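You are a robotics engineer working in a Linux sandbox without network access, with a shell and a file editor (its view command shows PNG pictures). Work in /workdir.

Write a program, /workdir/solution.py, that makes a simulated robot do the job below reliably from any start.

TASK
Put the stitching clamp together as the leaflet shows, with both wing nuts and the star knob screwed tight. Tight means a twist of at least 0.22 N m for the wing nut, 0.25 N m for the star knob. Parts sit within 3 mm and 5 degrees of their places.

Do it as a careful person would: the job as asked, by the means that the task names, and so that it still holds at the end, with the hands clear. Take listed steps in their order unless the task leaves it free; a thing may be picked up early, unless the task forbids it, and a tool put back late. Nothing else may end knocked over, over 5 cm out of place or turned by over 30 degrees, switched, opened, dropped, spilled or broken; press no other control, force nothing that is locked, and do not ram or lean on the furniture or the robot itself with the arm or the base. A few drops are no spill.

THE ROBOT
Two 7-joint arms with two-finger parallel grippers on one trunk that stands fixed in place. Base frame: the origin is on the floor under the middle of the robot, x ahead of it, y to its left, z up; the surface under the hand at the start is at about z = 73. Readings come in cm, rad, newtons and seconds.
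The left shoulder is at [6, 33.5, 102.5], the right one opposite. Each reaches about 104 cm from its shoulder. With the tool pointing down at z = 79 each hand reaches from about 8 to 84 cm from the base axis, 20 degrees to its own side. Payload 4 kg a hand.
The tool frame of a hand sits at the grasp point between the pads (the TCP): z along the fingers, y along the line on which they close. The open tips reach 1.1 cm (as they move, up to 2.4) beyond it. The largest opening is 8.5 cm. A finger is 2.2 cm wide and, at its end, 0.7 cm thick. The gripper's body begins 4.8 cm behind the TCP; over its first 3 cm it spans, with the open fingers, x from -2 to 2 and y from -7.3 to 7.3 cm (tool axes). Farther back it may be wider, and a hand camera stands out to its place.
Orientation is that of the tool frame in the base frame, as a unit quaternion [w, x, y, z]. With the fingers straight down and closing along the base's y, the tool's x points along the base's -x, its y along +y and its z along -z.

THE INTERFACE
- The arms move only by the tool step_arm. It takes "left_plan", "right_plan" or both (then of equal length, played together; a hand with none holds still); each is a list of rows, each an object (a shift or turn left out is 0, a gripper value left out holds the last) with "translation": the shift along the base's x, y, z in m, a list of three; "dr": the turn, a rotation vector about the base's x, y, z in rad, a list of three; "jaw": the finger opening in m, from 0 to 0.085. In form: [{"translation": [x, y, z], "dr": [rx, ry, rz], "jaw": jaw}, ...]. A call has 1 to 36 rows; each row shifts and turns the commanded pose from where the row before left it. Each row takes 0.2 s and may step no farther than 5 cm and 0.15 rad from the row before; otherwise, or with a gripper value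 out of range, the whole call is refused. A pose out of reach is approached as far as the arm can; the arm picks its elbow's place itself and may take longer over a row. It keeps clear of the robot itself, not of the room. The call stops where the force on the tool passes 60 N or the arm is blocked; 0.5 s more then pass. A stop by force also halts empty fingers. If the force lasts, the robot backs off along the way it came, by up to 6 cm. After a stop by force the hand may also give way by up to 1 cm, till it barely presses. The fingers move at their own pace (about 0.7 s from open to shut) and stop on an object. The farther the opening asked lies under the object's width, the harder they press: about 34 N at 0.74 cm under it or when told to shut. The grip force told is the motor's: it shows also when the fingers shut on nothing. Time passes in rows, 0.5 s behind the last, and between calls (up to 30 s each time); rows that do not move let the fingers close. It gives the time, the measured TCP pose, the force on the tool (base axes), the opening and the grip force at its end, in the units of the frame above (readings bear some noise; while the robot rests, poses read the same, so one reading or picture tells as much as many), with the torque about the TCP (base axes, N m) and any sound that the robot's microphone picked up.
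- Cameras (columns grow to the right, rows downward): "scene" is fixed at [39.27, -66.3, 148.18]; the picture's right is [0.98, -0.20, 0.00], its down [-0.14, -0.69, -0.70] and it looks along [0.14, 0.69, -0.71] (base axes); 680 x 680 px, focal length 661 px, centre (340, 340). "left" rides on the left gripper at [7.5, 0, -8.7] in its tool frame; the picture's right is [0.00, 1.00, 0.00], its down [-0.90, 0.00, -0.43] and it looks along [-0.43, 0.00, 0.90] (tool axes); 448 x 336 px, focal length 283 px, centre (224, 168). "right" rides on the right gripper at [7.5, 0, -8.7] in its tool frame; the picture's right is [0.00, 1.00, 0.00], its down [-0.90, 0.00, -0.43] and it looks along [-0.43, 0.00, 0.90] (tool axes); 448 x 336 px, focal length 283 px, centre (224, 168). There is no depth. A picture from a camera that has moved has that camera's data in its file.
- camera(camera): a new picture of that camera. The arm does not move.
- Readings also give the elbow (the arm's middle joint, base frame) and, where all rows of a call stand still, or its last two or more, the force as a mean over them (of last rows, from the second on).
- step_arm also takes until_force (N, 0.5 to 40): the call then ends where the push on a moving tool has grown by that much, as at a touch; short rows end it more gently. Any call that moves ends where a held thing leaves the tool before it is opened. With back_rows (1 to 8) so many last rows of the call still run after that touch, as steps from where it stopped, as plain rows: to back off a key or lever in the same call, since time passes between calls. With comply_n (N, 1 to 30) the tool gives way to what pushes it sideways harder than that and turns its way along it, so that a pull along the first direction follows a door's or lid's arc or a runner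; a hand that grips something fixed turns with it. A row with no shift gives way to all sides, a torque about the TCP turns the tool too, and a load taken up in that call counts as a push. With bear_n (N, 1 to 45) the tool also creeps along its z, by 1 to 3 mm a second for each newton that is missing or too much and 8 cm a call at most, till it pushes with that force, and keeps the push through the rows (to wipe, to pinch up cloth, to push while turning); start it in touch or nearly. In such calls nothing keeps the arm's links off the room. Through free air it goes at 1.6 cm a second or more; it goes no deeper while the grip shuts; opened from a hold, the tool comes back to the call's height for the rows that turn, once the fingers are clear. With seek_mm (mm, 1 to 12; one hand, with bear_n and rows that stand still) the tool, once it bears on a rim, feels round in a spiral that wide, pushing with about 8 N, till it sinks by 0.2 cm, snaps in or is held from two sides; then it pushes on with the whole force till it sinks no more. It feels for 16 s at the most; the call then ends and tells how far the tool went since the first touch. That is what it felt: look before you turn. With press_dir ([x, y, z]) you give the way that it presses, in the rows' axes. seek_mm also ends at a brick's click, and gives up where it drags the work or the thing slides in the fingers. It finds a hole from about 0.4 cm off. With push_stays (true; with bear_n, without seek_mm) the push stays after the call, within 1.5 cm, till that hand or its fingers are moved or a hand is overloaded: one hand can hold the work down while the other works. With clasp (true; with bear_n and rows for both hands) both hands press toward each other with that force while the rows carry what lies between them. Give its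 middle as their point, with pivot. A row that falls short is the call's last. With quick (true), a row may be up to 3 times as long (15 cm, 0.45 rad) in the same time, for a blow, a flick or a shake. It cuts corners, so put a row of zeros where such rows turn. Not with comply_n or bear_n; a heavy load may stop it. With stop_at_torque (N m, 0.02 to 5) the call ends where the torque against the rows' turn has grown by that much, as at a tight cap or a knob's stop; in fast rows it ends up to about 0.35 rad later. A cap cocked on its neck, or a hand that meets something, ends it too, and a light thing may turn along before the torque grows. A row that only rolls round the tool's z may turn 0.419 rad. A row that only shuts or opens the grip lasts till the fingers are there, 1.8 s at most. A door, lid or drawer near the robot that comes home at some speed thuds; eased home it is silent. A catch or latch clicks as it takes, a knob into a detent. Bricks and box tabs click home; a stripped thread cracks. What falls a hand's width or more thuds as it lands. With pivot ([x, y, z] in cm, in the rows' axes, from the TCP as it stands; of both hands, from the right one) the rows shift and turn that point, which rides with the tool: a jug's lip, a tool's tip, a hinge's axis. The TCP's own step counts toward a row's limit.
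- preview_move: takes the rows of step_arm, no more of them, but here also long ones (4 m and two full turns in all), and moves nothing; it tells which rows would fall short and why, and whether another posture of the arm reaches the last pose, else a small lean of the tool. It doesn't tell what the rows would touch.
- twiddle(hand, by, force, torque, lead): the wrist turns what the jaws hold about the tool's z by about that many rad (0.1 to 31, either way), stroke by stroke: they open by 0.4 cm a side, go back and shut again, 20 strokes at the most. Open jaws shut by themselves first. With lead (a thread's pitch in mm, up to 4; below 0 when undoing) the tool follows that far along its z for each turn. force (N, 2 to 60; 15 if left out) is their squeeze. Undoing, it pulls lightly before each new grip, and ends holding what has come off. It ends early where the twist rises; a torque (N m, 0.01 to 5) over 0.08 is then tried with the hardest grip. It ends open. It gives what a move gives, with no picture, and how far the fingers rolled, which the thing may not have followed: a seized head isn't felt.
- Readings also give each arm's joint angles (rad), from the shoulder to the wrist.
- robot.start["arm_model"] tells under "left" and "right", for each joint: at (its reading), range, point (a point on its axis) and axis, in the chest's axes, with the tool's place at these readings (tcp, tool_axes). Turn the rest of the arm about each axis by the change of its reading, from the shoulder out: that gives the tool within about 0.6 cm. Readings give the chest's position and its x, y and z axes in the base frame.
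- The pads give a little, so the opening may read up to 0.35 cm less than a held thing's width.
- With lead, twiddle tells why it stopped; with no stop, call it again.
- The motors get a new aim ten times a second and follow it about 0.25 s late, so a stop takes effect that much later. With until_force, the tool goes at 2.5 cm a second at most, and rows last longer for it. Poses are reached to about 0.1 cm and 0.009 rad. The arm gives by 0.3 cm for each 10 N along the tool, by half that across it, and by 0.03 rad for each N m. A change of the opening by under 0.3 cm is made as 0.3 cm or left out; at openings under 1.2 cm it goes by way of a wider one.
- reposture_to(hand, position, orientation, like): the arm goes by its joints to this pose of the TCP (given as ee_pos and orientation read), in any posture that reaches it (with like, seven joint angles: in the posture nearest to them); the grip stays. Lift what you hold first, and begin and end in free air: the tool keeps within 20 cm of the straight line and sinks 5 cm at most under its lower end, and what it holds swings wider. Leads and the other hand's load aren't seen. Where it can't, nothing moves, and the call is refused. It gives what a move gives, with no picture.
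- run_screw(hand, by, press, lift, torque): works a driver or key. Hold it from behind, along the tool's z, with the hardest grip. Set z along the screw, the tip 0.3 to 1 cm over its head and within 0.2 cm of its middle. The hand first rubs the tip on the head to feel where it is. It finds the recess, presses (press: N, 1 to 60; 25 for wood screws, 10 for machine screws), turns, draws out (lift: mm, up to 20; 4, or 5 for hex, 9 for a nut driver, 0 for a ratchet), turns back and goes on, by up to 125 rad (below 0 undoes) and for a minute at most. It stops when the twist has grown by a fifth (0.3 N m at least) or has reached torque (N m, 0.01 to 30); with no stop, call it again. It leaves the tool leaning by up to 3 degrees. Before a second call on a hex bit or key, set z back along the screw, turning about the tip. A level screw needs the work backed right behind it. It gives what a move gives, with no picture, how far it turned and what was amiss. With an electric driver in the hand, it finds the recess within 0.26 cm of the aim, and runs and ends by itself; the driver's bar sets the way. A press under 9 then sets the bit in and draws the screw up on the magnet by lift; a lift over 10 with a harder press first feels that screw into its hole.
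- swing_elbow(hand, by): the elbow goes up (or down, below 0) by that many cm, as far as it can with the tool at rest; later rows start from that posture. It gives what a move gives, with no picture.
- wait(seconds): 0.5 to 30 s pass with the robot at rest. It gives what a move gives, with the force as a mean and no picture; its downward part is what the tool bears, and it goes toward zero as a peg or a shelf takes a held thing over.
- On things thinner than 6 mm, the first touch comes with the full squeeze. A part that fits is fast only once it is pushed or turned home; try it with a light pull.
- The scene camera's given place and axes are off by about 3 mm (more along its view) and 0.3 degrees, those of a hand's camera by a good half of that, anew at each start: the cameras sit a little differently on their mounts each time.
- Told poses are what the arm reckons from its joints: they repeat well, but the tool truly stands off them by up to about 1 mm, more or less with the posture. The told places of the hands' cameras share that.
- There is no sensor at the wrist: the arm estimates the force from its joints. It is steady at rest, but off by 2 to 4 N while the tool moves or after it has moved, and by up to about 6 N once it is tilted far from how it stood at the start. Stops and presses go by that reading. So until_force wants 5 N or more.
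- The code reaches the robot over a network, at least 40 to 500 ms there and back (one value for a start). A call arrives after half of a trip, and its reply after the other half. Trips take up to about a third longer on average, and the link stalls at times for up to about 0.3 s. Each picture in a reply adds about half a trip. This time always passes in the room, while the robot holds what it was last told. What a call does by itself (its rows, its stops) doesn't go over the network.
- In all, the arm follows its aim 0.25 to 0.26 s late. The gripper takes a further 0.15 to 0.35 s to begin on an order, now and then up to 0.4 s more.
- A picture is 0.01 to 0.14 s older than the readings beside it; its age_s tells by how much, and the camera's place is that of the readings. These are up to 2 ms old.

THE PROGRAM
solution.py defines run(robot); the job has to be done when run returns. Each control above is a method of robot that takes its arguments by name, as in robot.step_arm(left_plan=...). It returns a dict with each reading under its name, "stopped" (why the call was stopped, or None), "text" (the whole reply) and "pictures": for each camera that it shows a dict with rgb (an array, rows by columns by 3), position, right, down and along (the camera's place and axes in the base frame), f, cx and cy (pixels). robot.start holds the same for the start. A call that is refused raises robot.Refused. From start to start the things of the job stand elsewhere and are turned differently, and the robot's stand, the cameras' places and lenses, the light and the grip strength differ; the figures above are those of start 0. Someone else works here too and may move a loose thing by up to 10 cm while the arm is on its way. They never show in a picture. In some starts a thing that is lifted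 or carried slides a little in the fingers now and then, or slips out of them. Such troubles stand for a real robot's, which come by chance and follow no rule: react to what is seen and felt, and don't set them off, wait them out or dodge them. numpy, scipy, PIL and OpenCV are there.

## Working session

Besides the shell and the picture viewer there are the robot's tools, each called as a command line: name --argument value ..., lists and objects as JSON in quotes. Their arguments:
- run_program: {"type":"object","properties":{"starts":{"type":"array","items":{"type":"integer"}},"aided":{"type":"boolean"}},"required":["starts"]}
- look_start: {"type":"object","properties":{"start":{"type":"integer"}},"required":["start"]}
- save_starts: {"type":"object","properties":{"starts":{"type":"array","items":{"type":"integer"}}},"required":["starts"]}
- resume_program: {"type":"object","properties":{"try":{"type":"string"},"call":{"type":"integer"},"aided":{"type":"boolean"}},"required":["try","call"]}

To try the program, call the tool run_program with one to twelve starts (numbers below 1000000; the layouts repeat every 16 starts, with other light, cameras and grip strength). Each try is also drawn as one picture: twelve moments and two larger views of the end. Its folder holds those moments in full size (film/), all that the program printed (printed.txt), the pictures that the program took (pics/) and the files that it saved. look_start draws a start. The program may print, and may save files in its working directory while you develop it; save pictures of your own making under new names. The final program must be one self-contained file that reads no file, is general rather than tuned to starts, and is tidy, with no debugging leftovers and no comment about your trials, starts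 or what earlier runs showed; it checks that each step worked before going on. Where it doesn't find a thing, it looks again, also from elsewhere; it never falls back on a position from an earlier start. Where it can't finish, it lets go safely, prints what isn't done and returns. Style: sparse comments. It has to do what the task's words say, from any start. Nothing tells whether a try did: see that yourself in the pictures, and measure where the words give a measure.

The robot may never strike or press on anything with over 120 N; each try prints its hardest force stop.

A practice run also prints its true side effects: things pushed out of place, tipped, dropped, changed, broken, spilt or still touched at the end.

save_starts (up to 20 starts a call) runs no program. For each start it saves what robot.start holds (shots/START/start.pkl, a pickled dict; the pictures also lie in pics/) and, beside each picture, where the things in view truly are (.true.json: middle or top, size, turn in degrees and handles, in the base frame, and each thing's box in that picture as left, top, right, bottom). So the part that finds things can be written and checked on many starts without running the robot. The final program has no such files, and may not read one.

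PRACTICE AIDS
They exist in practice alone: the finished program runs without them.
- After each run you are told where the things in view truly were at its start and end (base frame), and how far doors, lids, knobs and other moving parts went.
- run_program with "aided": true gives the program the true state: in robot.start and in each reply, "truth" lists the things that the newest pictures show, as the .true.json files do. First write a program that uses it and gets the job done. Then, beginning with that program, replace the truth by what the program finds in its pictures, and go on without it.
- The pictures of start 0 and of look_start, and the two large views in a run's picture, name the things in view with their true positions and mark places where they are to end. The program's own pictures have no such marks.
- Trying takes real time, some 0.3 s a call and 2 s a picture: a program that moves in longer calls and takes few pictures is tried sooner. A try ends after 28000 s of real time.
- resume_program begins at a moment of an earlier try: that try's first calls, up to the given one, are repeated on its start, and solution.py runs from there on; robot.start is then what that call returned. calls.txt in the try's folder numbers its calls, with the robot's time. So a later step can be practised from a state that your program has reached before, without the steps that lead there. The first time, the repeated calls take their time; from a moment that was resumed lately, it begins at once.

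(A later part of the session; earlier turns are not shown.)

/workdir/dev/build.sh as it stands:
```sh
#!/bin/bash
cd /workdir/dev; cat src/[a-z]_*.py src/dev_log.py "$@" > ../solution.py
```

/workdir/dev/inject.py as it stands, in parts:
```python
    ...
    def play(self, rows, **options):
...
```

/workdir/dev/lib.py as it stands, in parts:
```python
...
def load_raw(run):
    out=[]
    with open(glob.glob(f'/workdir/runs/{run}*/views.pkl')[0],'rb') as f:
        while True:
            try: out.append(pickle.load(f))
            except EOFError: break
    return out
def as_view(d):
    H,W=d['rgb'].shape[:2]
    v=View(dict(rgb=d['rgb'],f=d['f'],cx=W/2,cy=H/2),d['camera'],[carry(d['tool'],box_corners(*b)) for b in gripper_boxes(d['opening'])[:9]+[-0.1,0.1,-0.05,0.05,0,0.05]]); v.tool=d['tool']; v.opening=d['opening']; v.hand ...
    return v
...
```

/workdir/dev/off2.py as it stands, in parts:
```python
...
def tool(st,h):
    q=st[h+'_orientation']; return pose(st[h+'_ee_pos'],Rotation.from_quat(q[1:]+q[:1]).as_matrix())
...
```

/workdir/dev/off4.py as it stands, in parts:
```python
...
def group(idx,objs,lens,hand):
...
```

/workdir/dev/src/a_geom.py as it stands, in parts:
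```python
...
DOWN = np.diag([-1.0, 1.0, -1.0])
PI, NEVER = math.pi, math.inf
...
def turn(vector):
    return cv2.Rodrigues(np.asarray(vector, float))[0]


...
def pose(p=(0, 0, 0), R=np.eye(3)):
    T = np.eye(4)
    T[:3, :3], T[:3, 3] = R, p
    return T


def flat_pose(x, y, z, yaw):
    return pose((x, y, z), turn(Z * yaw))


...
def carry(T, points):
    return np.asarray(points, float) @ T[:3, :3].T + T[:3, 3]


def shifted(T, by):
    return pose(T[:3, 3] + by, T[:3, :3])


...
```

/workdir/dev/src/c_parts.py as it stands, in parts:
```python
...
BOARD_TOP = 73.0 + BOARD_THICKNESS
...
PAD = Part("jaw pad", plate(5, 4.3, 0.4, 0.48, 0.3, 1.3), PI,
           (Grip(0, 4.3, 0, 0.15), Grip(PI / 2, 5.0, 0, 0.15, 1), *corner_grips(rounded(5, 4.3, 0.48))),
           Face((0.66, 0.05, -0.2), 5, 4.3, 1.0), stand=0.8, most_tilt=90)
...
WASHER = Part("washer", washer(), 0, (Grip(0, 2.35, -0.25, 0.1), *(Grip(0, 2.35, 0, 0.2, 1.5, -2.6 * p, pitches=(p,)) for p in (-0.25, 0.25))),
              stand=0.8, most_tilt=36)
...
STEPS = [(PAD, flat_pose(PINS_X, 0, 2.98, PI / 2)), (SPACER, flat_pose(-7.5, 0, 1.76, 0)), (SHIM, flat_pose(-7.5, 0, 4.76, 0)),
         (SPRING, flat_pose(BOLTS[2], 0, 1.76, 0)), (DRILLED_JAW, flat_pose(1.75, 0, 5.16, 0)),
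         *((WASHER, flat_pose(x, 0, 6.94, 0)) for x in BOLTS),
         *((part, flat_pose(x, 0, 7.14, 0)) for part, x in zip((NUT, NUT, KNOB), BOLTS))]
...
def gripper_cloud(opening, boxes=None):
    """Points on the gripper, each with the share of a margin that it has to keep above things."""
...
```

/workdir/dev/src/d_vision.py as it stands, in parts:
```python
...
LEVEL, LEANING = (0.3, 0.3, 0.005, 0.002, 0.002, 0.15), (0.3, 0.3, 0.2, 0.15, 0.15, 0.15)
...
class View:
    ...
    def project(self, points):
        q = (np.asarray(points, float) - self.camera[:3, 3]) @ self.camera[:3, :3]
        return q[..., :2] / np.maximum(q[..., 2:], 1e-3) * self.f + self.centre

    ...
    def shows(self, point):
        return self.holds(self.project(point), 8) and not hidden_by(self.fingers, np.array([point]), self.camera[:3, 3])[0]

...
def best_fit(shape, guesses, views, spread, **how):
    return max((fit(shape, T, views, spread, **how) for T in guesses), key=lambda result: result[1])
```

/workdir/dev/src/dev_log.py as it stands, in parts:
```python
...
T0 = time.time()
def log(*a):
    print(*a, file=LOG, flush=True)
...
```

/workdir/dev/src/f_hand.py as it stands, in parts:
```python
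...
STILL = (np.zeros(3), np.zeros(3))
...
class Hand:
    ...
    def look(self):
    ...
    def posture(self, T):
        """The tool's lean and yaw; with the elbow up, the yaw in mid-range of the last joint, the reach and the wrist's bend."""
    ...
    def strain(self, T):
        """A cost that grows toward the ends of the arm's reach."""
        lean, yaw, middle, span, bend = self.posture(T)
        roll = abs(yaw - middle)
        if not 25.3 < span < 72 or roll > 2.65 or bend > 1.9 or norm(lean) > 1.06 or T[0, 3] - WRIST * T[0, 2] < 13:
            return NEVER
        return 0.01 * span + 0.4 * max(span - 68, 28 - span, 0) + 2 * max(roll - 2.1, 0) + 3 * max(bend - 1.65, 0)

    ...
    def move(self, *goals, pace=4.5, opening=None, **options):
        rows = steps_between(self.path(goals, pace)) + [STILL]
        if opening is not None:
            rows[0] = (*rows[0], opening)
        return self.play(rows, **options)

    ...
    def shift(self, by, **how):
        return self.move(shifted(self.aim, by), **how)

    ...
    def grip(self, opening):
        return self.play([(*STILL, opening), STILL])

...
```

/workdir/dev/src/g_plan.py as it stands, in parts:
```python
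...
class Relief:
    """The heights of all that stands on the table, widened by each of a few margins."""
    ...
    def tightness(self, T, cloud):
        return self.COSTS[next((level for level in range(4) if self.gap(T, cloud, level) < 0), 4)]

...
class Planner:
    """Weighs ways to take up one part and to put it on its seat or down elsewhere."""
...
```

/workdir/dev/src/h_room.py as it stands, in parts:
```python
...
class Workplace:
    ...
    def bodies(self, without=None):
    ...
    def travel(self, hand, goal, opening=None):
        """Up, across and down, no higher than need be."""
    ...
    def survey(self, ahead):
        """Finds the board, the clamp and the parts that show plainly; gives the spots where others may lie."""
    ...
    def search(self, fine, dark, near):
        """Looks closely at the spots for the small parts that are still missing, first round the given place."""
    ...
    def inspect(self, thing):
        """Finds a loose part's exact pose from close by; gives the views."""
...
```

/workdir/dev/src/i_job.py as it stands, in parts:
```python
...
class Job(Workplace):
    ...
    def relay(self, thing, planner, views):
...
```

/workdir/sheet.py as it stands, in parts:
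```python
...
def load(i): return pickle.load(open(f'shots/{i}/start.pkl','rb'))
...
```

View /workdir/v/a.png

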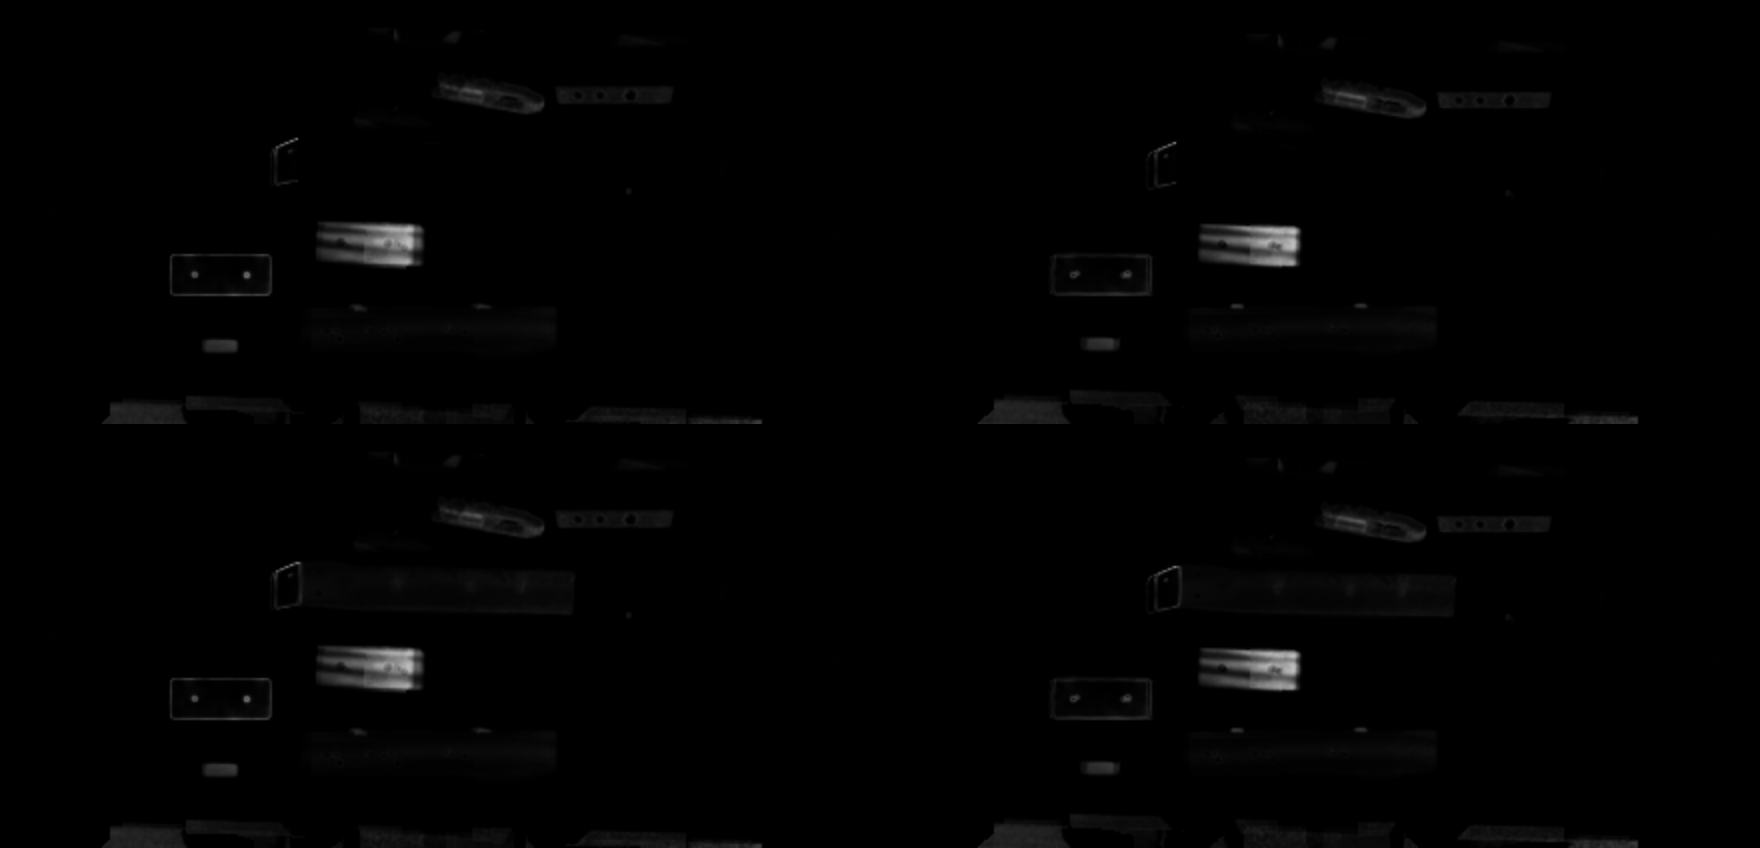

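```bash
cd /workdir/dev; cat > e12.py <<'E'

def run(robot):
    job = Job(robot)
    job.survey(0)
    w = [t for t in job.things if t.part is WASHER][0]
    seat = job.base @ STEPS[5][1]
    job.relay(w, Planner(job.hands, WASHER, Relief(job.bodies(w)), seat), job.inspect(w))
    views = job.inspect(w); h = views[0].hand
    def st(): return f"{h.opening:.2f}/{h.reply[h.name+'_finger_force']:.0f}"
    def attempt(pitch, off, close):
        relief = Relief(job.bodies(w))
        def goal_for(yaw):
            T = pose(w.T[:3,3], turn(Z*yaw) @ turn(Y*pitch) @ DOWN)
            s = -math.copysign(1, T[2,0])
            goal = T @ pose(-np.array([s*(1.1-off) if pitch else 0, 0, 2.36]))
            low = carry(goal, gripper_cloud(3.0, 2)[:, :3])[:,2].min()
            goal = shifted(goal, Z*(BOARD_TOP+0.3-low))
            at = carry(goal, [s*(1.1-off) if pitch else 0, 0, 2.36])
            return shifted(goal, (w.T[:3,3]-at)*[1,1,0])
        yaw = min(np.arange(24)*PI/12, key=lambda a: h.strain(goal_for(a)) + relief.tightness(goal_for(a), gripper_cloud(4)) + 0.3*abs(h.posture(goal_for(a)).yaw-h.posture(goal_for(a)).middle))
        job.travel(h, shifted(goal_for(yaw), Z*3), 5.0)
        v = h.look(); guesses=[shifted(w.T,(x,y,0)) for x in (-.5,0,.5) for y in (-.5,0,.5)]
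        T, share = best_fit(WASHER.shape, guesses, [v], LEVEL)
        if share < 0.5: job.inspect(w); job.travel(h, shifted(goal_for(yaw), Z*3), 5.0)
        else: w.T = T
        goal = goal_for(yaw)
        h.move(goal, opening=3.0); h.play([STILL]*2)
        h.shift(-Z*0.9, pace=0.07, until_force=5); z1=h.tool[2,3]
        h.grip(close); z=h.tool[2,3]; s=[st()]
        h.shift(Z*1.0, pace=0.5); s.append(st())
        ok = h.opening > close + 0.04
        if ok:
            h.move(shifted(h.aim,(0,8,3)), h.aim); s.append(st())
            h.grip(0); s.append(st()); ok = h.opening > 1.5
        log("RESULT", f"pitch {pitch} off {off} close {close} touch {z1-goal[2,3]+0.3:.2f} rise {z-z1:.2f}", *s, "OK" if ok else "no")
        if ok: h.shift(-Z*0.85, pace=0.5)
        h.grip(3.6); h.shift(Z*3)
    variants = [(p,o,c) for c in (2.2,2.05,1.9) for p,o in ((0,0),(0.12,0.3),(0.25,0.05),(0.25,0.35),(0.25,0.65),(0.5,0.3))]
    for v in variants:
        try: attempt(*v)
        except Trouble as t: log("TROUBLE", v, t)
    log("END real", time.time()-T0)
E
./build.sh e12.py
```

```text
(no output)
```

run_program --starts '[3,4,9]'

```text
start 3: the program ran to its end; ended at 441 s after 249 calls; force stops 0; side effects: none; picture: runs/021_start3/film.png
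truly, at the start (base frame, cm): bolted clamp jaw middle [53.6, 4.7, 78.6], turned 91.0 degrees; spacer block middle [67.6, 40.2, 75.6], turned -105.0 degrees; leather shim middle [50.5, 34.1, 75.5], turned -90.0 degrees; jaw pad middle [41.5, 34.1, 75.5], turned -90.0 degrees; clamp spring middle [54.9, -25.4, 76.2], turned -90.0 degrees; drilled clamp jaw middle [44.1, 7.6, 77.0], turned -90.0 degrees; clamp washer middle [41.7, -14.4, 75.4], turned -90.0 degrees; clamp washer middle [41.7, -19.9, 75.4], turned -90.0 degrees; clamp washer middle [41.7, -25.4, 75.4], turned -90.0 degrees; wing nut middle [66.0, -19.0, 75.5], turned 10.0 degrees; wing nut middle [64.4, 2.6, 75.5], turned -169.0 degrees; star knob middle [48.9, -25.3, 75.7], turned -37.0 degrees; stitching clamp work board middle [51.1, 6.6, 74.9], turned -90.0 degrees
truly, at the end (base frame, cm): bolted clamp jaw middle [53.6, 4.7, 78.6], turned 91.0 degrees; spacer block middle [67.6, 40.2, 75.6], turned -105.0 degrees; leather shim middle [50.5, 34.1, 75.5], turned -90.0 degrees; jaw pad middle [41.5, 34.1, 75.5], turned -90.0 degrees; clamp spring middle [54.9, -25.4, 76.2], turned -90.0 degrees; drilled clamp jaw middle [44.1, 7.6, 77.0], turned -90.0 degrees; clamp washer middle [41.7, -14.4, 75.4], turned -90.0 degrees; clamp washer middle [41.7, -19.9, 75.4], turned -90.0 degrees; clamp washer middle [41.8, -24.4, 75.2], turned -94.0 degrees; wing nut middle [66.0, -19.0, 75.5], turned 10.0 degrees; wing nut middle [64.4, 2.6, 75.5], turned -169.0 degrees; star knob middle [48.9, -25.3, 75.7], turned -37.0 degrees; stitching clamp work board middle [51.1, 6.6, 74.9], turned -90.0 degrees

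start 4: the program ran to its end; ended at 307 s after 234 calls; force stops 0; side effects: none; picture: runs/021_start4/film.png
truly, at the start (base frame, cm): bolted clamp jaw middle [51.4, 6.3, 78.6], turned -91.0 degrees; spacer block middle [59.9, 34.2, 76.0], turned -76.0 degrees; leather shim middle [47.3, 33.1, 75.5], turned -91.0 degrees; jaw pad middle [38.3, 33.3, 75.5], turned -91.0 degrees; clamp spring middle [33.4, -22.8, 76.2], turned -3.0 degrees; drilled clamp jaw middle [40.4, 6.8, 77.0], turned -91.0 degrees; clamp washer middle [37.5, -15.2, 75.4], turned -91.0 degrees; clamp washer middle [37.4, -20.7, 75.4], turned -91.0 degrees; wing nut middle [43.1, -25.5, 75.5], turned -18.0 degrees; wing nut middle [32.3, -8.3, 75.5], turned -146.0 degrees; star knob middle [59.3, -5.7, 75.7], turned 109.0 degrees; stitching clamp leaflet middle [77.9, -1.8, 86.3], turned -91.0 degrees; stitching clamp work board middle [47.3, 5.6, 74.9], turned -91.0 degrees
truly, at the end (base frame, cm): bolted clamp jaw middle [51.4, 6.3, 78.6], turned -91.0 degrees; spacer block middle [59.9, 34.2, 76.0], turned -76.0 degrees; leather shim middle [47.3, 33.1, 75.5], turned -91.0 degrees; jaw pad middle [38.3, 33.3, 75.5], turned -91.0 degrees; clamp spring middle [33.4, -22.8, 76.2], turned -3.0 degrees; drilled clamp jaw middle [40.4, 6.8, 77.0], turned -91.0 degrees; clamp washer middle [44.6, -16.3, 74.6], turned -118.0 degrees; clamp washer middle [37.4, -20.7, 75.4], turned -91.0 degrees; clamp washer middle [37.3, -26.2, 75.4], turned -91.0 degrees; wing nut middle [43.1, -25.5, 75.5], turned -18.0 degrees; wing nut middle [32.3, -8.3, 75.5], turned -146.0 degrees; star knob middle [59.3, -5.7, 75.7], turned 109.0 degrees; stitching clamp work board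 middle [47.3, 5.6, 74.9], turned -91.0 degrees; stitching clamp leaflet middle [77.9, -1.8, 86.3], turned -91.0 degrees

start 9: the program ran to its end; ended at 361 s after 227 calls; force stops 0; side effects: none; picture: runs/021_start9/film.png
truly, at the start (base frame, cm): bolted clamp jaw middle [44.3, -8.6, 78.6], turned 85.0 degrees; spacer block middle [49.8, 23.4, 76.0], turned 14.0 degrees; leather shim middle [37.0, 17.1, 75.5], turned -90.0 degrees; jaw pad middle [28.0, 17.1, 75.5], turned -90.0 degrees; clamp spring middle [50.4, -42.6, 76.2], turned -159.0 degrees; drilled clamp jaw middle [30.5, -9.4, 77.0], turned -90.0 degrees; clamp washer middle [28.0, -31.4, 75.4], turned -90.0 degrees; clamp washer middle [28.0, -36.9, 75.4], turned -90.0 degrees; clamp washer middle [28.0, -42.4, 75.4], turned -90.0 degrees; wing nut middle [32.5, -34.8, 75.5], turned -175.0 degrees; wing nut middle [44.9, -29.5, 75.5], turned 176.0 degrees; star knob middle [34.2, -40.4, 75.7], turned -28.0 degrees; stitching clamp work board middle [37.5, -10.4, 74.9], turned -90.0 degrees; stitching clamp leaflet middle [64.5, -21.5, 86.3], turned -91.0 degrees
truly, at the end (base frame, cm): bolted clamp jaw middle [44.3, -8.6, 78.6], turned 85.0 degrees; spacer block middle [49.8, 23.4, 76.0], turned 14.0 degrees; leather shim middle [37.0, 17.1, 75.5], turned -90.0 degrees; jaw pad middle [28.0, 17.1, 75.5], turned -90.0 degrees; clamp spring middle [50.4, -42.6, 76.2], turned -159.0 degrees; drilled clamp jaw middle [30.5, -9.4, 77.0], turned -90.0 degrees; clamp washer middle [28.0, -31.4, 75.4], turned -90.0 degrees; clamp washer middle [36.4, -29.4, 74.6], turned -117.0 degrees; clamp washer middle [28.0, -42.4, 75.4], turned -90.0 degrees; wing nut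 middle [32.5, -34.8, 75.5], turned -175.0 degrees; wing nut middle [44.9, -29.5, 75.5], turned 176.0 degrees; stitching clamp work board middle [37.5, -10.4, 74.9], turned -90.0 degrees; stitching clamp leaflet middle [64.5, -21.5, 86.3], turned -91.0 degrees
```

```bash
cd /workdir/runs; for s in 3 4 9; do echo == $s; grep "RESULT\|TROUBLE\|END" 021_start$s/log.txt | cut -c8-130; done; grep -v "^      " 021_start3/log.txt | sed -n 12,32p | cut -c1-170
```

```text
== 3
pitch 0 off 0 close 2.2 touch 0.07 rise 0.00 3.14/2 2.27/2 2.27/2 2.27/32 OK
pitch 0.12 off 0.3 close 2.2 touch 0.07 rise 0.04 2.27/2 2.27/3 2.27/2 2.27/32 OK
pitch 0.25 off 0.05 close 2.2 touch 0.05 rise 0.05 2.21/0 2.18/0 no
pitch 0.25 off 0.35 close 2.2 touch 0.07 rise 0.04 2.37/5 2.37/5 2.37/5 2.37/32 OK
pitch 0.25 off 0.65 close 2.2 touch 0.05 rise 0.04 2.37/4 2.37/4 2.37/5 2.37/33 OK
pitch 0.5 off 0.3 close 2.2 touch 0.05 rise 0.04 2.24/1 2.21/0 no
pitch 0 off 0 close 2.05 touch 0.06 rise 0.04 2.37/13 2.37/13 2.37/13 2.37/34 OK
pitch 0.12 off 0.3 close 2.05 touch 0.05 rise 0.04 2.30/10 2.30/10 2.30/10 2.30/34 OK
pitch 0.25 off 0.05 close 2.05 touch 0.08 rise 0.05 2.37/13 2.37/13 2.37/13 2.37/34 OK
pitch 0.25 off 0.35 close 2.05 touch 0.08 rise 0.04 2.24/10 2.24/9 2.24/10 2.24/33 OK
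pitch 0.25 off 0.65 close 2.05 touch 0.07 rise 0.04 2.27/10 2.27/10 2.27/10 2.27/34 OK
pitch 0.5 off 0.3 close 2.05 touch 0.04 rise 0.04 2.40/17 2.40/16 2.40/16 2.40/35 OK
pitch 0 off 0 close 1.9 touch 0.05 rise 0.07 2.27/17 2.27/18 2.27/17 2.27/34 OK
pitch 0.12 off 0.3 close 1.9 touch 0.06 rise 0.04 2.37/24 2.37/23 2.37/23 2.37/35 OK
pitch 0.25 off 0.05 close 1.9 touch 0.07 rise 0.04 2.37/23 2.37/23 2.37/24 2.37/35 OK
pitch 0.25 off 0.35 close 1.9 touch 0.06 rise 0.05 2.37/20 2.37/21 2.37/20 2.37/35 OK
pitch 0.25 off 0.65 close 1.9 touch 0.08 rise 0.05 2.30/20 2.30/20 2.30/20 2.30/36 OK
pitch 0.5 off 0.3 close 1.9 touch 0.06 rise 0.03 2.37/25 2.37/24 2.37/24 2.37/35 OK
l 568.8410129547119
== 4
pitch 0 off 0 close 2.2 touch 0.06 rise 0.04 2.30/2 2.23/0 no
pitch 0.12 off 0.3 close 2.2 touch 0.05 rise 0.05 2.27/1 2.27/1 2.27/1 2.27/17 OK
pitch 0.25 off 0.05 close 2.2 touch 0.05 rise 0.04 2.27/0 2.27/1 2.27/0 2.27/17 OK
pitch 0.25 off 0.35 close 2.2 touch 0.06 rise 0.04 2.27/2 2.27/2 2.27/2 2.27/18 OK
pitch 0.25 off 0.65 close 2.2 touch 0.05 rise 0.05 2.27/0 2.23/0 no
pitch 0.5 off 0.3 close 2.2 touch 0.04 rise 0.04 2.27/0 2.23/0 no
pitch 0 off 0 close 2.05 touch 0.04 rise 0.21 2.09/1 2.05/0 no
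pitch 0.12 off 0.3 close 2.05 touch 0.05 rise 0.04 2.27/3 2.09/0 no
pitch 0.25 off 0.05 close 2.05 touch 0.04 rise 0.04 2.27/3 2.27/3 2.27/3 2.27/18 OK
pitch 0.25 off 0.35 close 2.05 touch 0.05 rise 0.05 2.27/3 2.27/3 2.27/4 2.27/18 OK
pitch 0.25 off 0.65 close 2.05 touch 0.04 rise 0.05 2.20/2 2.20/2 2.20/3 0.43/2 no
pitch 0.5 off 0.3 close 2.05 touch 0.04 rise 0.07 2.20/1 2.09/0 no
pitch 0 off 0 close 1.9 touch 0.04 rise 0.25 1.91/1 1.87/0 no
pitch 0.12 off 0.3 close 1.9 touch 0.03 rise 0.11 2.27/6 2.27/6 2.27/6 2.27/19 OK
pitch 0.25 off 0.05 close 1.9 touch 0.02 rise 0.05 2.27/6 2.27/6 2.27/5 2.27/19 OK
pitch 0.25 off 0.35 close 1.9 touch 0.06 rise 0.04 2.27/5 2.27/6 2.27/6 2.27/18 OK
pitch 0.25 off 0.65 close 1.9 touch 0.06 rise 0.04 2.16/5 1.87/0 no
pitch 0.5 off 0.3 close 1.9 touch 0.04 rise 0.14 2.09/3 1.87/0 no
l 423.71997809410095
== 9
pitch 0 off 0 close 2.2 touch 0.04 rise 0.15 2.21/0 2.21/0 no
pitch 0.12 off 0.3 close 2.2 touch 0.02 rise 0.07 2.35/4 2.21/0 no
pitch 0.25 off 0.05 close 2.2 touch 0.03 rise 0.05 2.41/4 2.41/4 2.41/5 0.00/33 no
pitch 0.25 off 0.35 close 2.2 touch 0.03 rise 0.05 2.28/2 2.28/2 2.28/2 2.28/38 OK
pitch 0.25 off 0.65 close 2.2 touch 0.03 rise 0.05 2.24/0 2.21/0 no
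pitch 0.5 off 0.3 close 2.2 touch 0.03 rise 0.05 2.28/2 2.28/2 2.28/2 2.28/38 OK
pitch 0 off 0 close 2.05 touch 0.04 rise 0.22 2.01/0 2.01/0 no
pitch 0.12 off 0.3 close 2.05 touch 0.01 rise 0.17 2.21/5 2.01/0 no
pitch 0.25 off 0.05 close 2.05 touch 0.02 rise 0.05 2.28/8 2.28/8 2.28/7 2.28/40 OK
pitch 0.25 off 0.35 close 2.05 touch 0.05 rise 0.05 2.28/8 2.28/9 2.28/8 2.28/40 OK
pitch 0.25 off 0.65 close 2.05 touch 0.02 rise 0.05 2.24/7 2.24/7 2.24/7 0.00/6 no
pitch 0.5 off 0.3 close 2.05 touch 0.02 rise 0.07 2.28/5 1.80/0 no
pitch 0 off 0 close 1.9 touch 0.04 rise 0.23 1.90/0 1.90/0 no
pitch 0.12 off 0.3 close 1.9 touch 0.00 rise 0.05 2.28/13 2.28/13 2.28/12 2.28/41 OK
pitch 0.25 off 0.05 close 1.9 touch 0.03 rise 0.20 1.90/0 1.90/0 no
pitch 0.25 off 0.35 close 1.9 touch 0.05 rise 0.19 2.01/2 1.90/0 no
pitch 0.25 off 0.65 close 1.9 touch 0.05 rise 0.11 1.97/1 1.90/0 no
pitch 0.5 off 0.3 close 1.9 touch 0.03 rise 0.17 2.04/3 1.90/0 no
l 480.77964067459106
   washer [41.74 -14.42 75.30 y-0.4 t0.0]
   wing nut [64.38 2.55 74.50 y10.7 t0.0]
  inspect washer [41.77 -25.37 75.30 y0.0 t0.0] 0.91
    preview right every row is in reach
  drag washer 7.6 right [40.87 -25.37 77.95 y-0.0 t180.0] [5.8 6.9 0. ]
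  inspect washer [44.82 -21.82 75.30 y0.0 t0.0] 0.06
  identify washer [41.76 -24.91 75.32 y3.2 t39.0] 0.76
RESULT pitch 0 off 0 close 2.2 touch 0.07 rise 0.00 3.14/2 2.27/2 2.27/2 2.27/32 OK
RESULT pitch 0.12 off 0.3 close 2.2 touch 0.07 rise 0.04 2.27/2 2.27/3 2.27/2 2.27/32 OK
RESULT pitch 0.25 off 0.05 close 2.2 touch 0.05 rise 0.05 2.21/0 2.18/0 no
RESULT pitch 0.25 off 0.35 close 2.2 touch 0.07 rise 0.04 2.37/5 2.37/5 2.37/5 2.37/32 OK
RESULT pitch 0.25 off 0.65 close 2.2 touch 0.05 rise 0.04 2.37/4 2.37/4 2.37/5 2.37/33 OK
RESULT pitch 0.5 off 0.3 close 2.2 touch 0.05 rise 0.04 2.24/1 2.21/0 no
RESULT pitch 0 off 0 close 2.05 touch 0.06 rise 0.04 2.37/13 2.37/13 2.37/13 2.37/34 OK
RESULT pitch 0.12 off 0.3 close 2.05 touch 0.05 rise 0.04 2.30/10 2.30/10 2.30/10 2.30/34 OK
RESULT pitch 0.25 off 0.05 close 2.05 touch 0.08 rise 0.05 2.37/13 2.37/13 2.37/13 2.37/34 OK
RESULT pitch 0.25 off 0.35 close 2.05 touch 0.08 rise 0.04 2.24/10 2.24/9 2.24/10 2.24/33 OK
RESULT pitch 0.25 off 0.65 close 2.05 touch 0.07 rise 0.04 2.27/10 2.27/10 2.27/10 2.27/34 OK
RESULT pitch 0.5 off 0.3 close 2.05 touch 0.04 rise 0.04 2.40/17 2.40/16 2.40/16 2.40/35 OK
RESULT pitch 0 off 0 close 1.9 touch 0.05 rise 0.07 2.27/17 2.27/18 2.27/17 2.27/34 OK
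RESULT pitch 0.12 off 0.3 close 1.9 touch 0.06 rise 0.04 2.37/24 2.37/23 2.37/23 2.37/35 OK
```

```bash
cd /workdir/runs; python3 - <<'E'
import glob,re
for f in sorted(glob.glob('020_start*/log.txt')):
    cur=[];prev=''
    for l in open(f):
        s=l.strip()
        if s.startswith('STEP') or s.startswith('END') or s.startswith('on seat'):
            if cur: print(f[9:11],step[5:9],' '.join(cur[-16:]))
            cur=[]
            if s.startswith('STEP'): step=s
        elif s.startswith('twist'): 
            w=s.split(); cur.append(w[1]+('' if float(w[3])<1.7 or float(w[3])>3.5 else f'(w{w[3]})'))
        elif 'stop_at_torque' in s and 'stopped' in s: cur.append('STOP['+re.search(r'Tz(\S+)',s).group(1)+']')
E
```

```text
11 wing STOP[-0.15] 0.28 0.19 0.18 0.27 0.42 0.48 0.4 0.51
11 wing STOP[-0.13] 0.36 0.41 0.35 0.42 0.68
11 star STOP[-0.09] 0.19 0.29 0.25 0.3 0.25 0.41 0.18 0.22 0.32 0.6 0.38 0.48
14 wing STOP[-0.2] 0.2 0.2 0.18 0.22 0.18 0.31 0.34 0.4 0.4 0.38 0.44 0.48
14 wing STOP[-0.21] 0.24 0.37 0.48 0.52 0.51
14 star STOP[-0.14] 0.46 0.45 0.65 0.73
2/ wing STOP[0.47] 1.05(w1.91) 0.56(w2.2) 0.41(w2.31) 0.39(w2.44)
2/ wing STOP[-0.11] 0.62 0.67 0.92 0.85
2/ star STOP[-0.21] 0.34 0.43 0.44 0.63
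3/ wing STOP[-0.02] 0.22 0.42 0.42 0.42 0.54
3/ wing STOP[-0.25] 0.22 0.4 0.54 0.49 0.52
3/ star STOP[-0.4] 0.18 0.68 0.73 0.42
4/ wing STOP[0.4] 0.94(w2.02) 1.18(w2.48) 0.45(w2.38) 0.44(w2.48)
4/ wing STOP[-0.01] 0.46 0.44 0.41 0.59
4/ star STOP[-0.46] 0.44 0.48 0.62 0.5
6/ wing STOP[0.14] 0.29 0.34 0.33 0.34 0.39 0.43 0.43 0.38 0.26 0.36 0.79(w1.76)
6/ wing STOP[-0.06] 0.49 0.46 0.56 0.54
6/ star STOP[0.0] 0.52 0.51 0.51 0.66
7/ wing STOP[-0.03] 0.26 0.26 0.2 0.48 0.46 0.31 0.3 0.4 0.4 0.59
7/ wing STOP[-0.12] 0.38 0.29 0.59 0.58
7/ star STOP[-0.29] 0.44 0.38 0.58 0.42
8/ wing STOP[0.16] 0.38 0.52 0.6 0.86
8/ wing STOP[0.09] 0.22 0.35 0.31 0.32 0.44 0.38 0.6
8/ star STOP[-0.32] 0.42 0.56 0.42 0.46
```

```bash
cd /workdir/dev; export OMP_NUM_THREADS=1 OPENBLAS_NUM_THREADS=1; cat > o3.py <<'E'
from lib import *
import re
for f in sorted(glob.glob('/workdir/runs/020_start*/log.txt')):
    R=None; views=[]
    for l in open(f):
        s=l.strip()
        if s.startswith('view'): views.append(int(s.split()[1]))
        elif s.startswith('base ['): b=[float(x.lstrip('yt')) for x in re.search(r'\[(.*)\]',s).group(1).split()]
        elif s.startswith('on seat jaw pad') or s.startswith('on seat shim'):
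            R=R or load_raw(f.split('/')[3]+'/../'+f.split('/')[3]) if False else R
            if R is None:
                R=[]
                with open(f.replace('log.txt','views.pkl'),'rb') as g:
                    while True:
                        try: R.append(pickle.load(g))
                        except EOFError: break
            part,seat=STEPS[0] if 'pad' in s else STEPS[2]
            base=flat_pose(*b[:3],math.radians(b[3]))
            out=[]
            for i in views[-2:]:
                v=as_view(R[i])
                pts=carry(base@seat,[(x,y,0.2) for x in np.linspace(-1.8,1.8,5) for y in (-1.4,-0.8,0.8,1.4)])
                ref=carry(base,[(x,y,1.76) for x in (6.5,7.5,8.5) for y in (-1.5,0,1.5)]) if part is PAD else carry(base,[(x,y,1.76) for x in (1,2,3) for y in (-1.5,0,1.5)])
                def med(pts):
                    u=np.rint([v.project(p) for p in pts if v.shows(p)]).astype(int)
                    return np.median(v.tint[u[:,1],u[:,0]],0).round(2) if len(u) else None
                out.append(f"{med(pts)} ref {med(ref)}")
            print(f[23:25],s[8:12],s.split('[')[1].split()[2],s[-4:],*out)
E
python3 o3.py | sort -k2,2 -k3,3n
```

```text
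15 jaw  -0.41 0.59 [0.47 0.15 0.23] ref [0.44 0.13 0.47] [0.46 0.11 0.13] ref [0.45 0.11 0.43]
11 jaw  -0.36 0.67 [0.49 0.16 0.11] ref [0.44 0.13 0.41] [0.5  0.15 0.07] ref [0.43 0.09 0.5 ]
0/ jaw  -0.35 0.67 [0.49 0.15 0.16] ref [0.45 0.12 0.52] [0.48 0.11 0.07] ref [0.45 0.11 0.48]
11 jaw  -0.35 0.69 [0.47 0.15 0.16] ref [0.43 0.1  0.42] [0.48 0.11 0.07] ref [0.43 0.1  0.45]
15 jaw  -0.33 0.53 [0.47 0.15 0.23] ref [0.44 0.12 0.47] [0.46 0.11 0.14] ref [0.45 0.11 0.44]
4/ jaw  -0.32 0.68 [0.49 0.16 0.12] ref [0.46 0.14 0.43] [0.47 0.12 0.15] ref [0.44 0.1  0.51]
15 jaw  -0.30 0.53 [0.47 0.15 0.22] ref [0.44 0.13 0.47] [0.46 0.11 0.15] ref [0.45 0.11 0.44]
15 jaw  -0.21 0.54 [0.47 0.15 0.22] ref [0.44 0.12 0.46] [0.46 0.11 0.15] ref [0.45 0.11 0.44]
15 jaw  -0.21 0.56 [0.47 0.15 0.23] ref [0.44 0.13 0.48] [0.47 0.11 0.1 ] ref [0.45 0.12 0.4 ]
1/ jaw  -0.14 0.72 [ 0.78  0.2  -0.61] ref [0.43 0.08 0.51] [ 0.73  0.13 -0.51] ref [0.44 0.13 0.35]
6/ jaw  0.01 0.81 [ 0.76  0.13 -0.49] ref [0.46 0.11 0.42] [ 0.79  0.19 -0.68] ref [0.45 0.14 0.43]
3/ jaw  0.02  0.8 [ 0.79  0.21 -0.55] ref [0.44 0.12 0.48] [ 0.71  0.1  -0.37] ref [0.42 0.08 0.62]
9/ jaw  0.02 0.78 [ 0.72  0.12 -0.39] ref [0.45 0.14 0.61] [ 0.68  0.08 -0.31] ref [0.43 0.09 0.51]
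8/ jaw  0.04 0.85 [ 0.73  0.13 -0.46] ref [0.45 0.12 0.4 ] [ 0.79  0.21 -0.64] ref [0.44 0.13 0.39]
0/ jaw  0.05 0.85 [ 0.76  0.16 -0.53] ref [0.47 0.15 0.52] [ 0.7  0.1 -0.3] ref [0.43 0.09 0.59]
4/ jaw  0.06 0.85 [ 0.73  0.11 -0.37] ref [0.44 0.09 0.57] [ 0.8   0.23 -0.57] ref [0.45 0.13 0.42]
14 jaw  0.07 0.85 [ 0.78  0.18 -0.6 ] ref [0.47 0.12 0.38] [ 0.78  0.2  -0.68] ref [0.45 0.14 0.45]
2/ jaw  0.09 0.81 [ 0.73  0.13 -0.41] ref [0.46 0.13 0.4 ] [ 0.78  0.21 -0.61] ref [0.44 0.14 0.46]
11 jaw  0.10 0.86 [ 0.8   0.21 -0.62] ref [0.42 0.06 0.56] [ 0.76  0.17 -0.43] ref [0.47 0.16 0.41]
7/ jaw  0.10 0.77 [ 0.78  0.18 -0.62] ref [0.47 0.12 0.35] [ 0.78  0.18 -0.57] ref [0.46 0.15 0.42]
9/ shim -0.46 0.81 [ 0.62  0.07 -0.76] ref [0.45 0.13 0.42] [ 0.44 -0.09 -0.33] ref [0.44 0.1  0.44]
4/ shim -0.02 0.88 [ 0.82  0.37 -0.19] ref [0.52 0.15 0.38] [ 0.83  0.4  -0.17] ref [0.43 0.07 0.6 ]
1/ shim -0.01 0.81 [ 0.81  0.42 -0.25] ref [0.41 0.05 0.55] [ 0.81  0.34 -0.19] ref [0.5  0.15 0.33]
14 shim 0.00 0.92 [ 0.82  0.35 -0.06] ref [0.51 0.17 0.49] [ 0.82  0.37 -0.1 ] ref [0.42 0.07 0.57]
8/ shim 0.01 0.89 [ 0.81  0.39 -0.17] ref [0.5 0.2 0.2] [ 0.84  0.42 -0.3 ] ref [0.43 0.07 0.49]
11 shim 0.02 0.88 [ 0.81  0.4  -0.27] ref [0.41 0.07 0.55] [ 0.79  0.33 -0.17] ref [0.43 0.1  0.52]
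2/ shim 0.02  0.9 [ 0.84  0.42 -0.19] ref [0.42 0.07 0.62] [ 0.81  0.34 -0.14] ref [0.48 0.14 0.39]
9/ shim 0.02 0.87 [ 0.83  0.45 -0.19] ref [0.46 0.13 0.28] [ 0.79  0.34 -0.09] ref [0.51 0.14 0.28]
3/ shim 0.03 0.86 [ 0.83  0.44 -0.26] ref [0.52 0.19 0.26] [ 0.84  0.41 -0.29] ref [0.43 0.07 0.52]
7/ shim 0.03  0.9 [ 0.81  0.37 -0.19] ref [0.52 0.16 0.31] [ 0.82  0.39 -0.13] ref [0.42 0.07 0.61]
0/ shim 0.04 0.82 [ 0.8   0.34 -0.07] ref [0.49 0.18 0.51] [ 0.83  0.36 -0.12] ref [0.43 0.07 0.56]
6/ shim 0.04 0.83 [ 0.8   0.3  -0.15] ref [0.47 0.12 0.33] [ 0.84  0.44 -0.22] ref [0.43 0.07 0.56]
```

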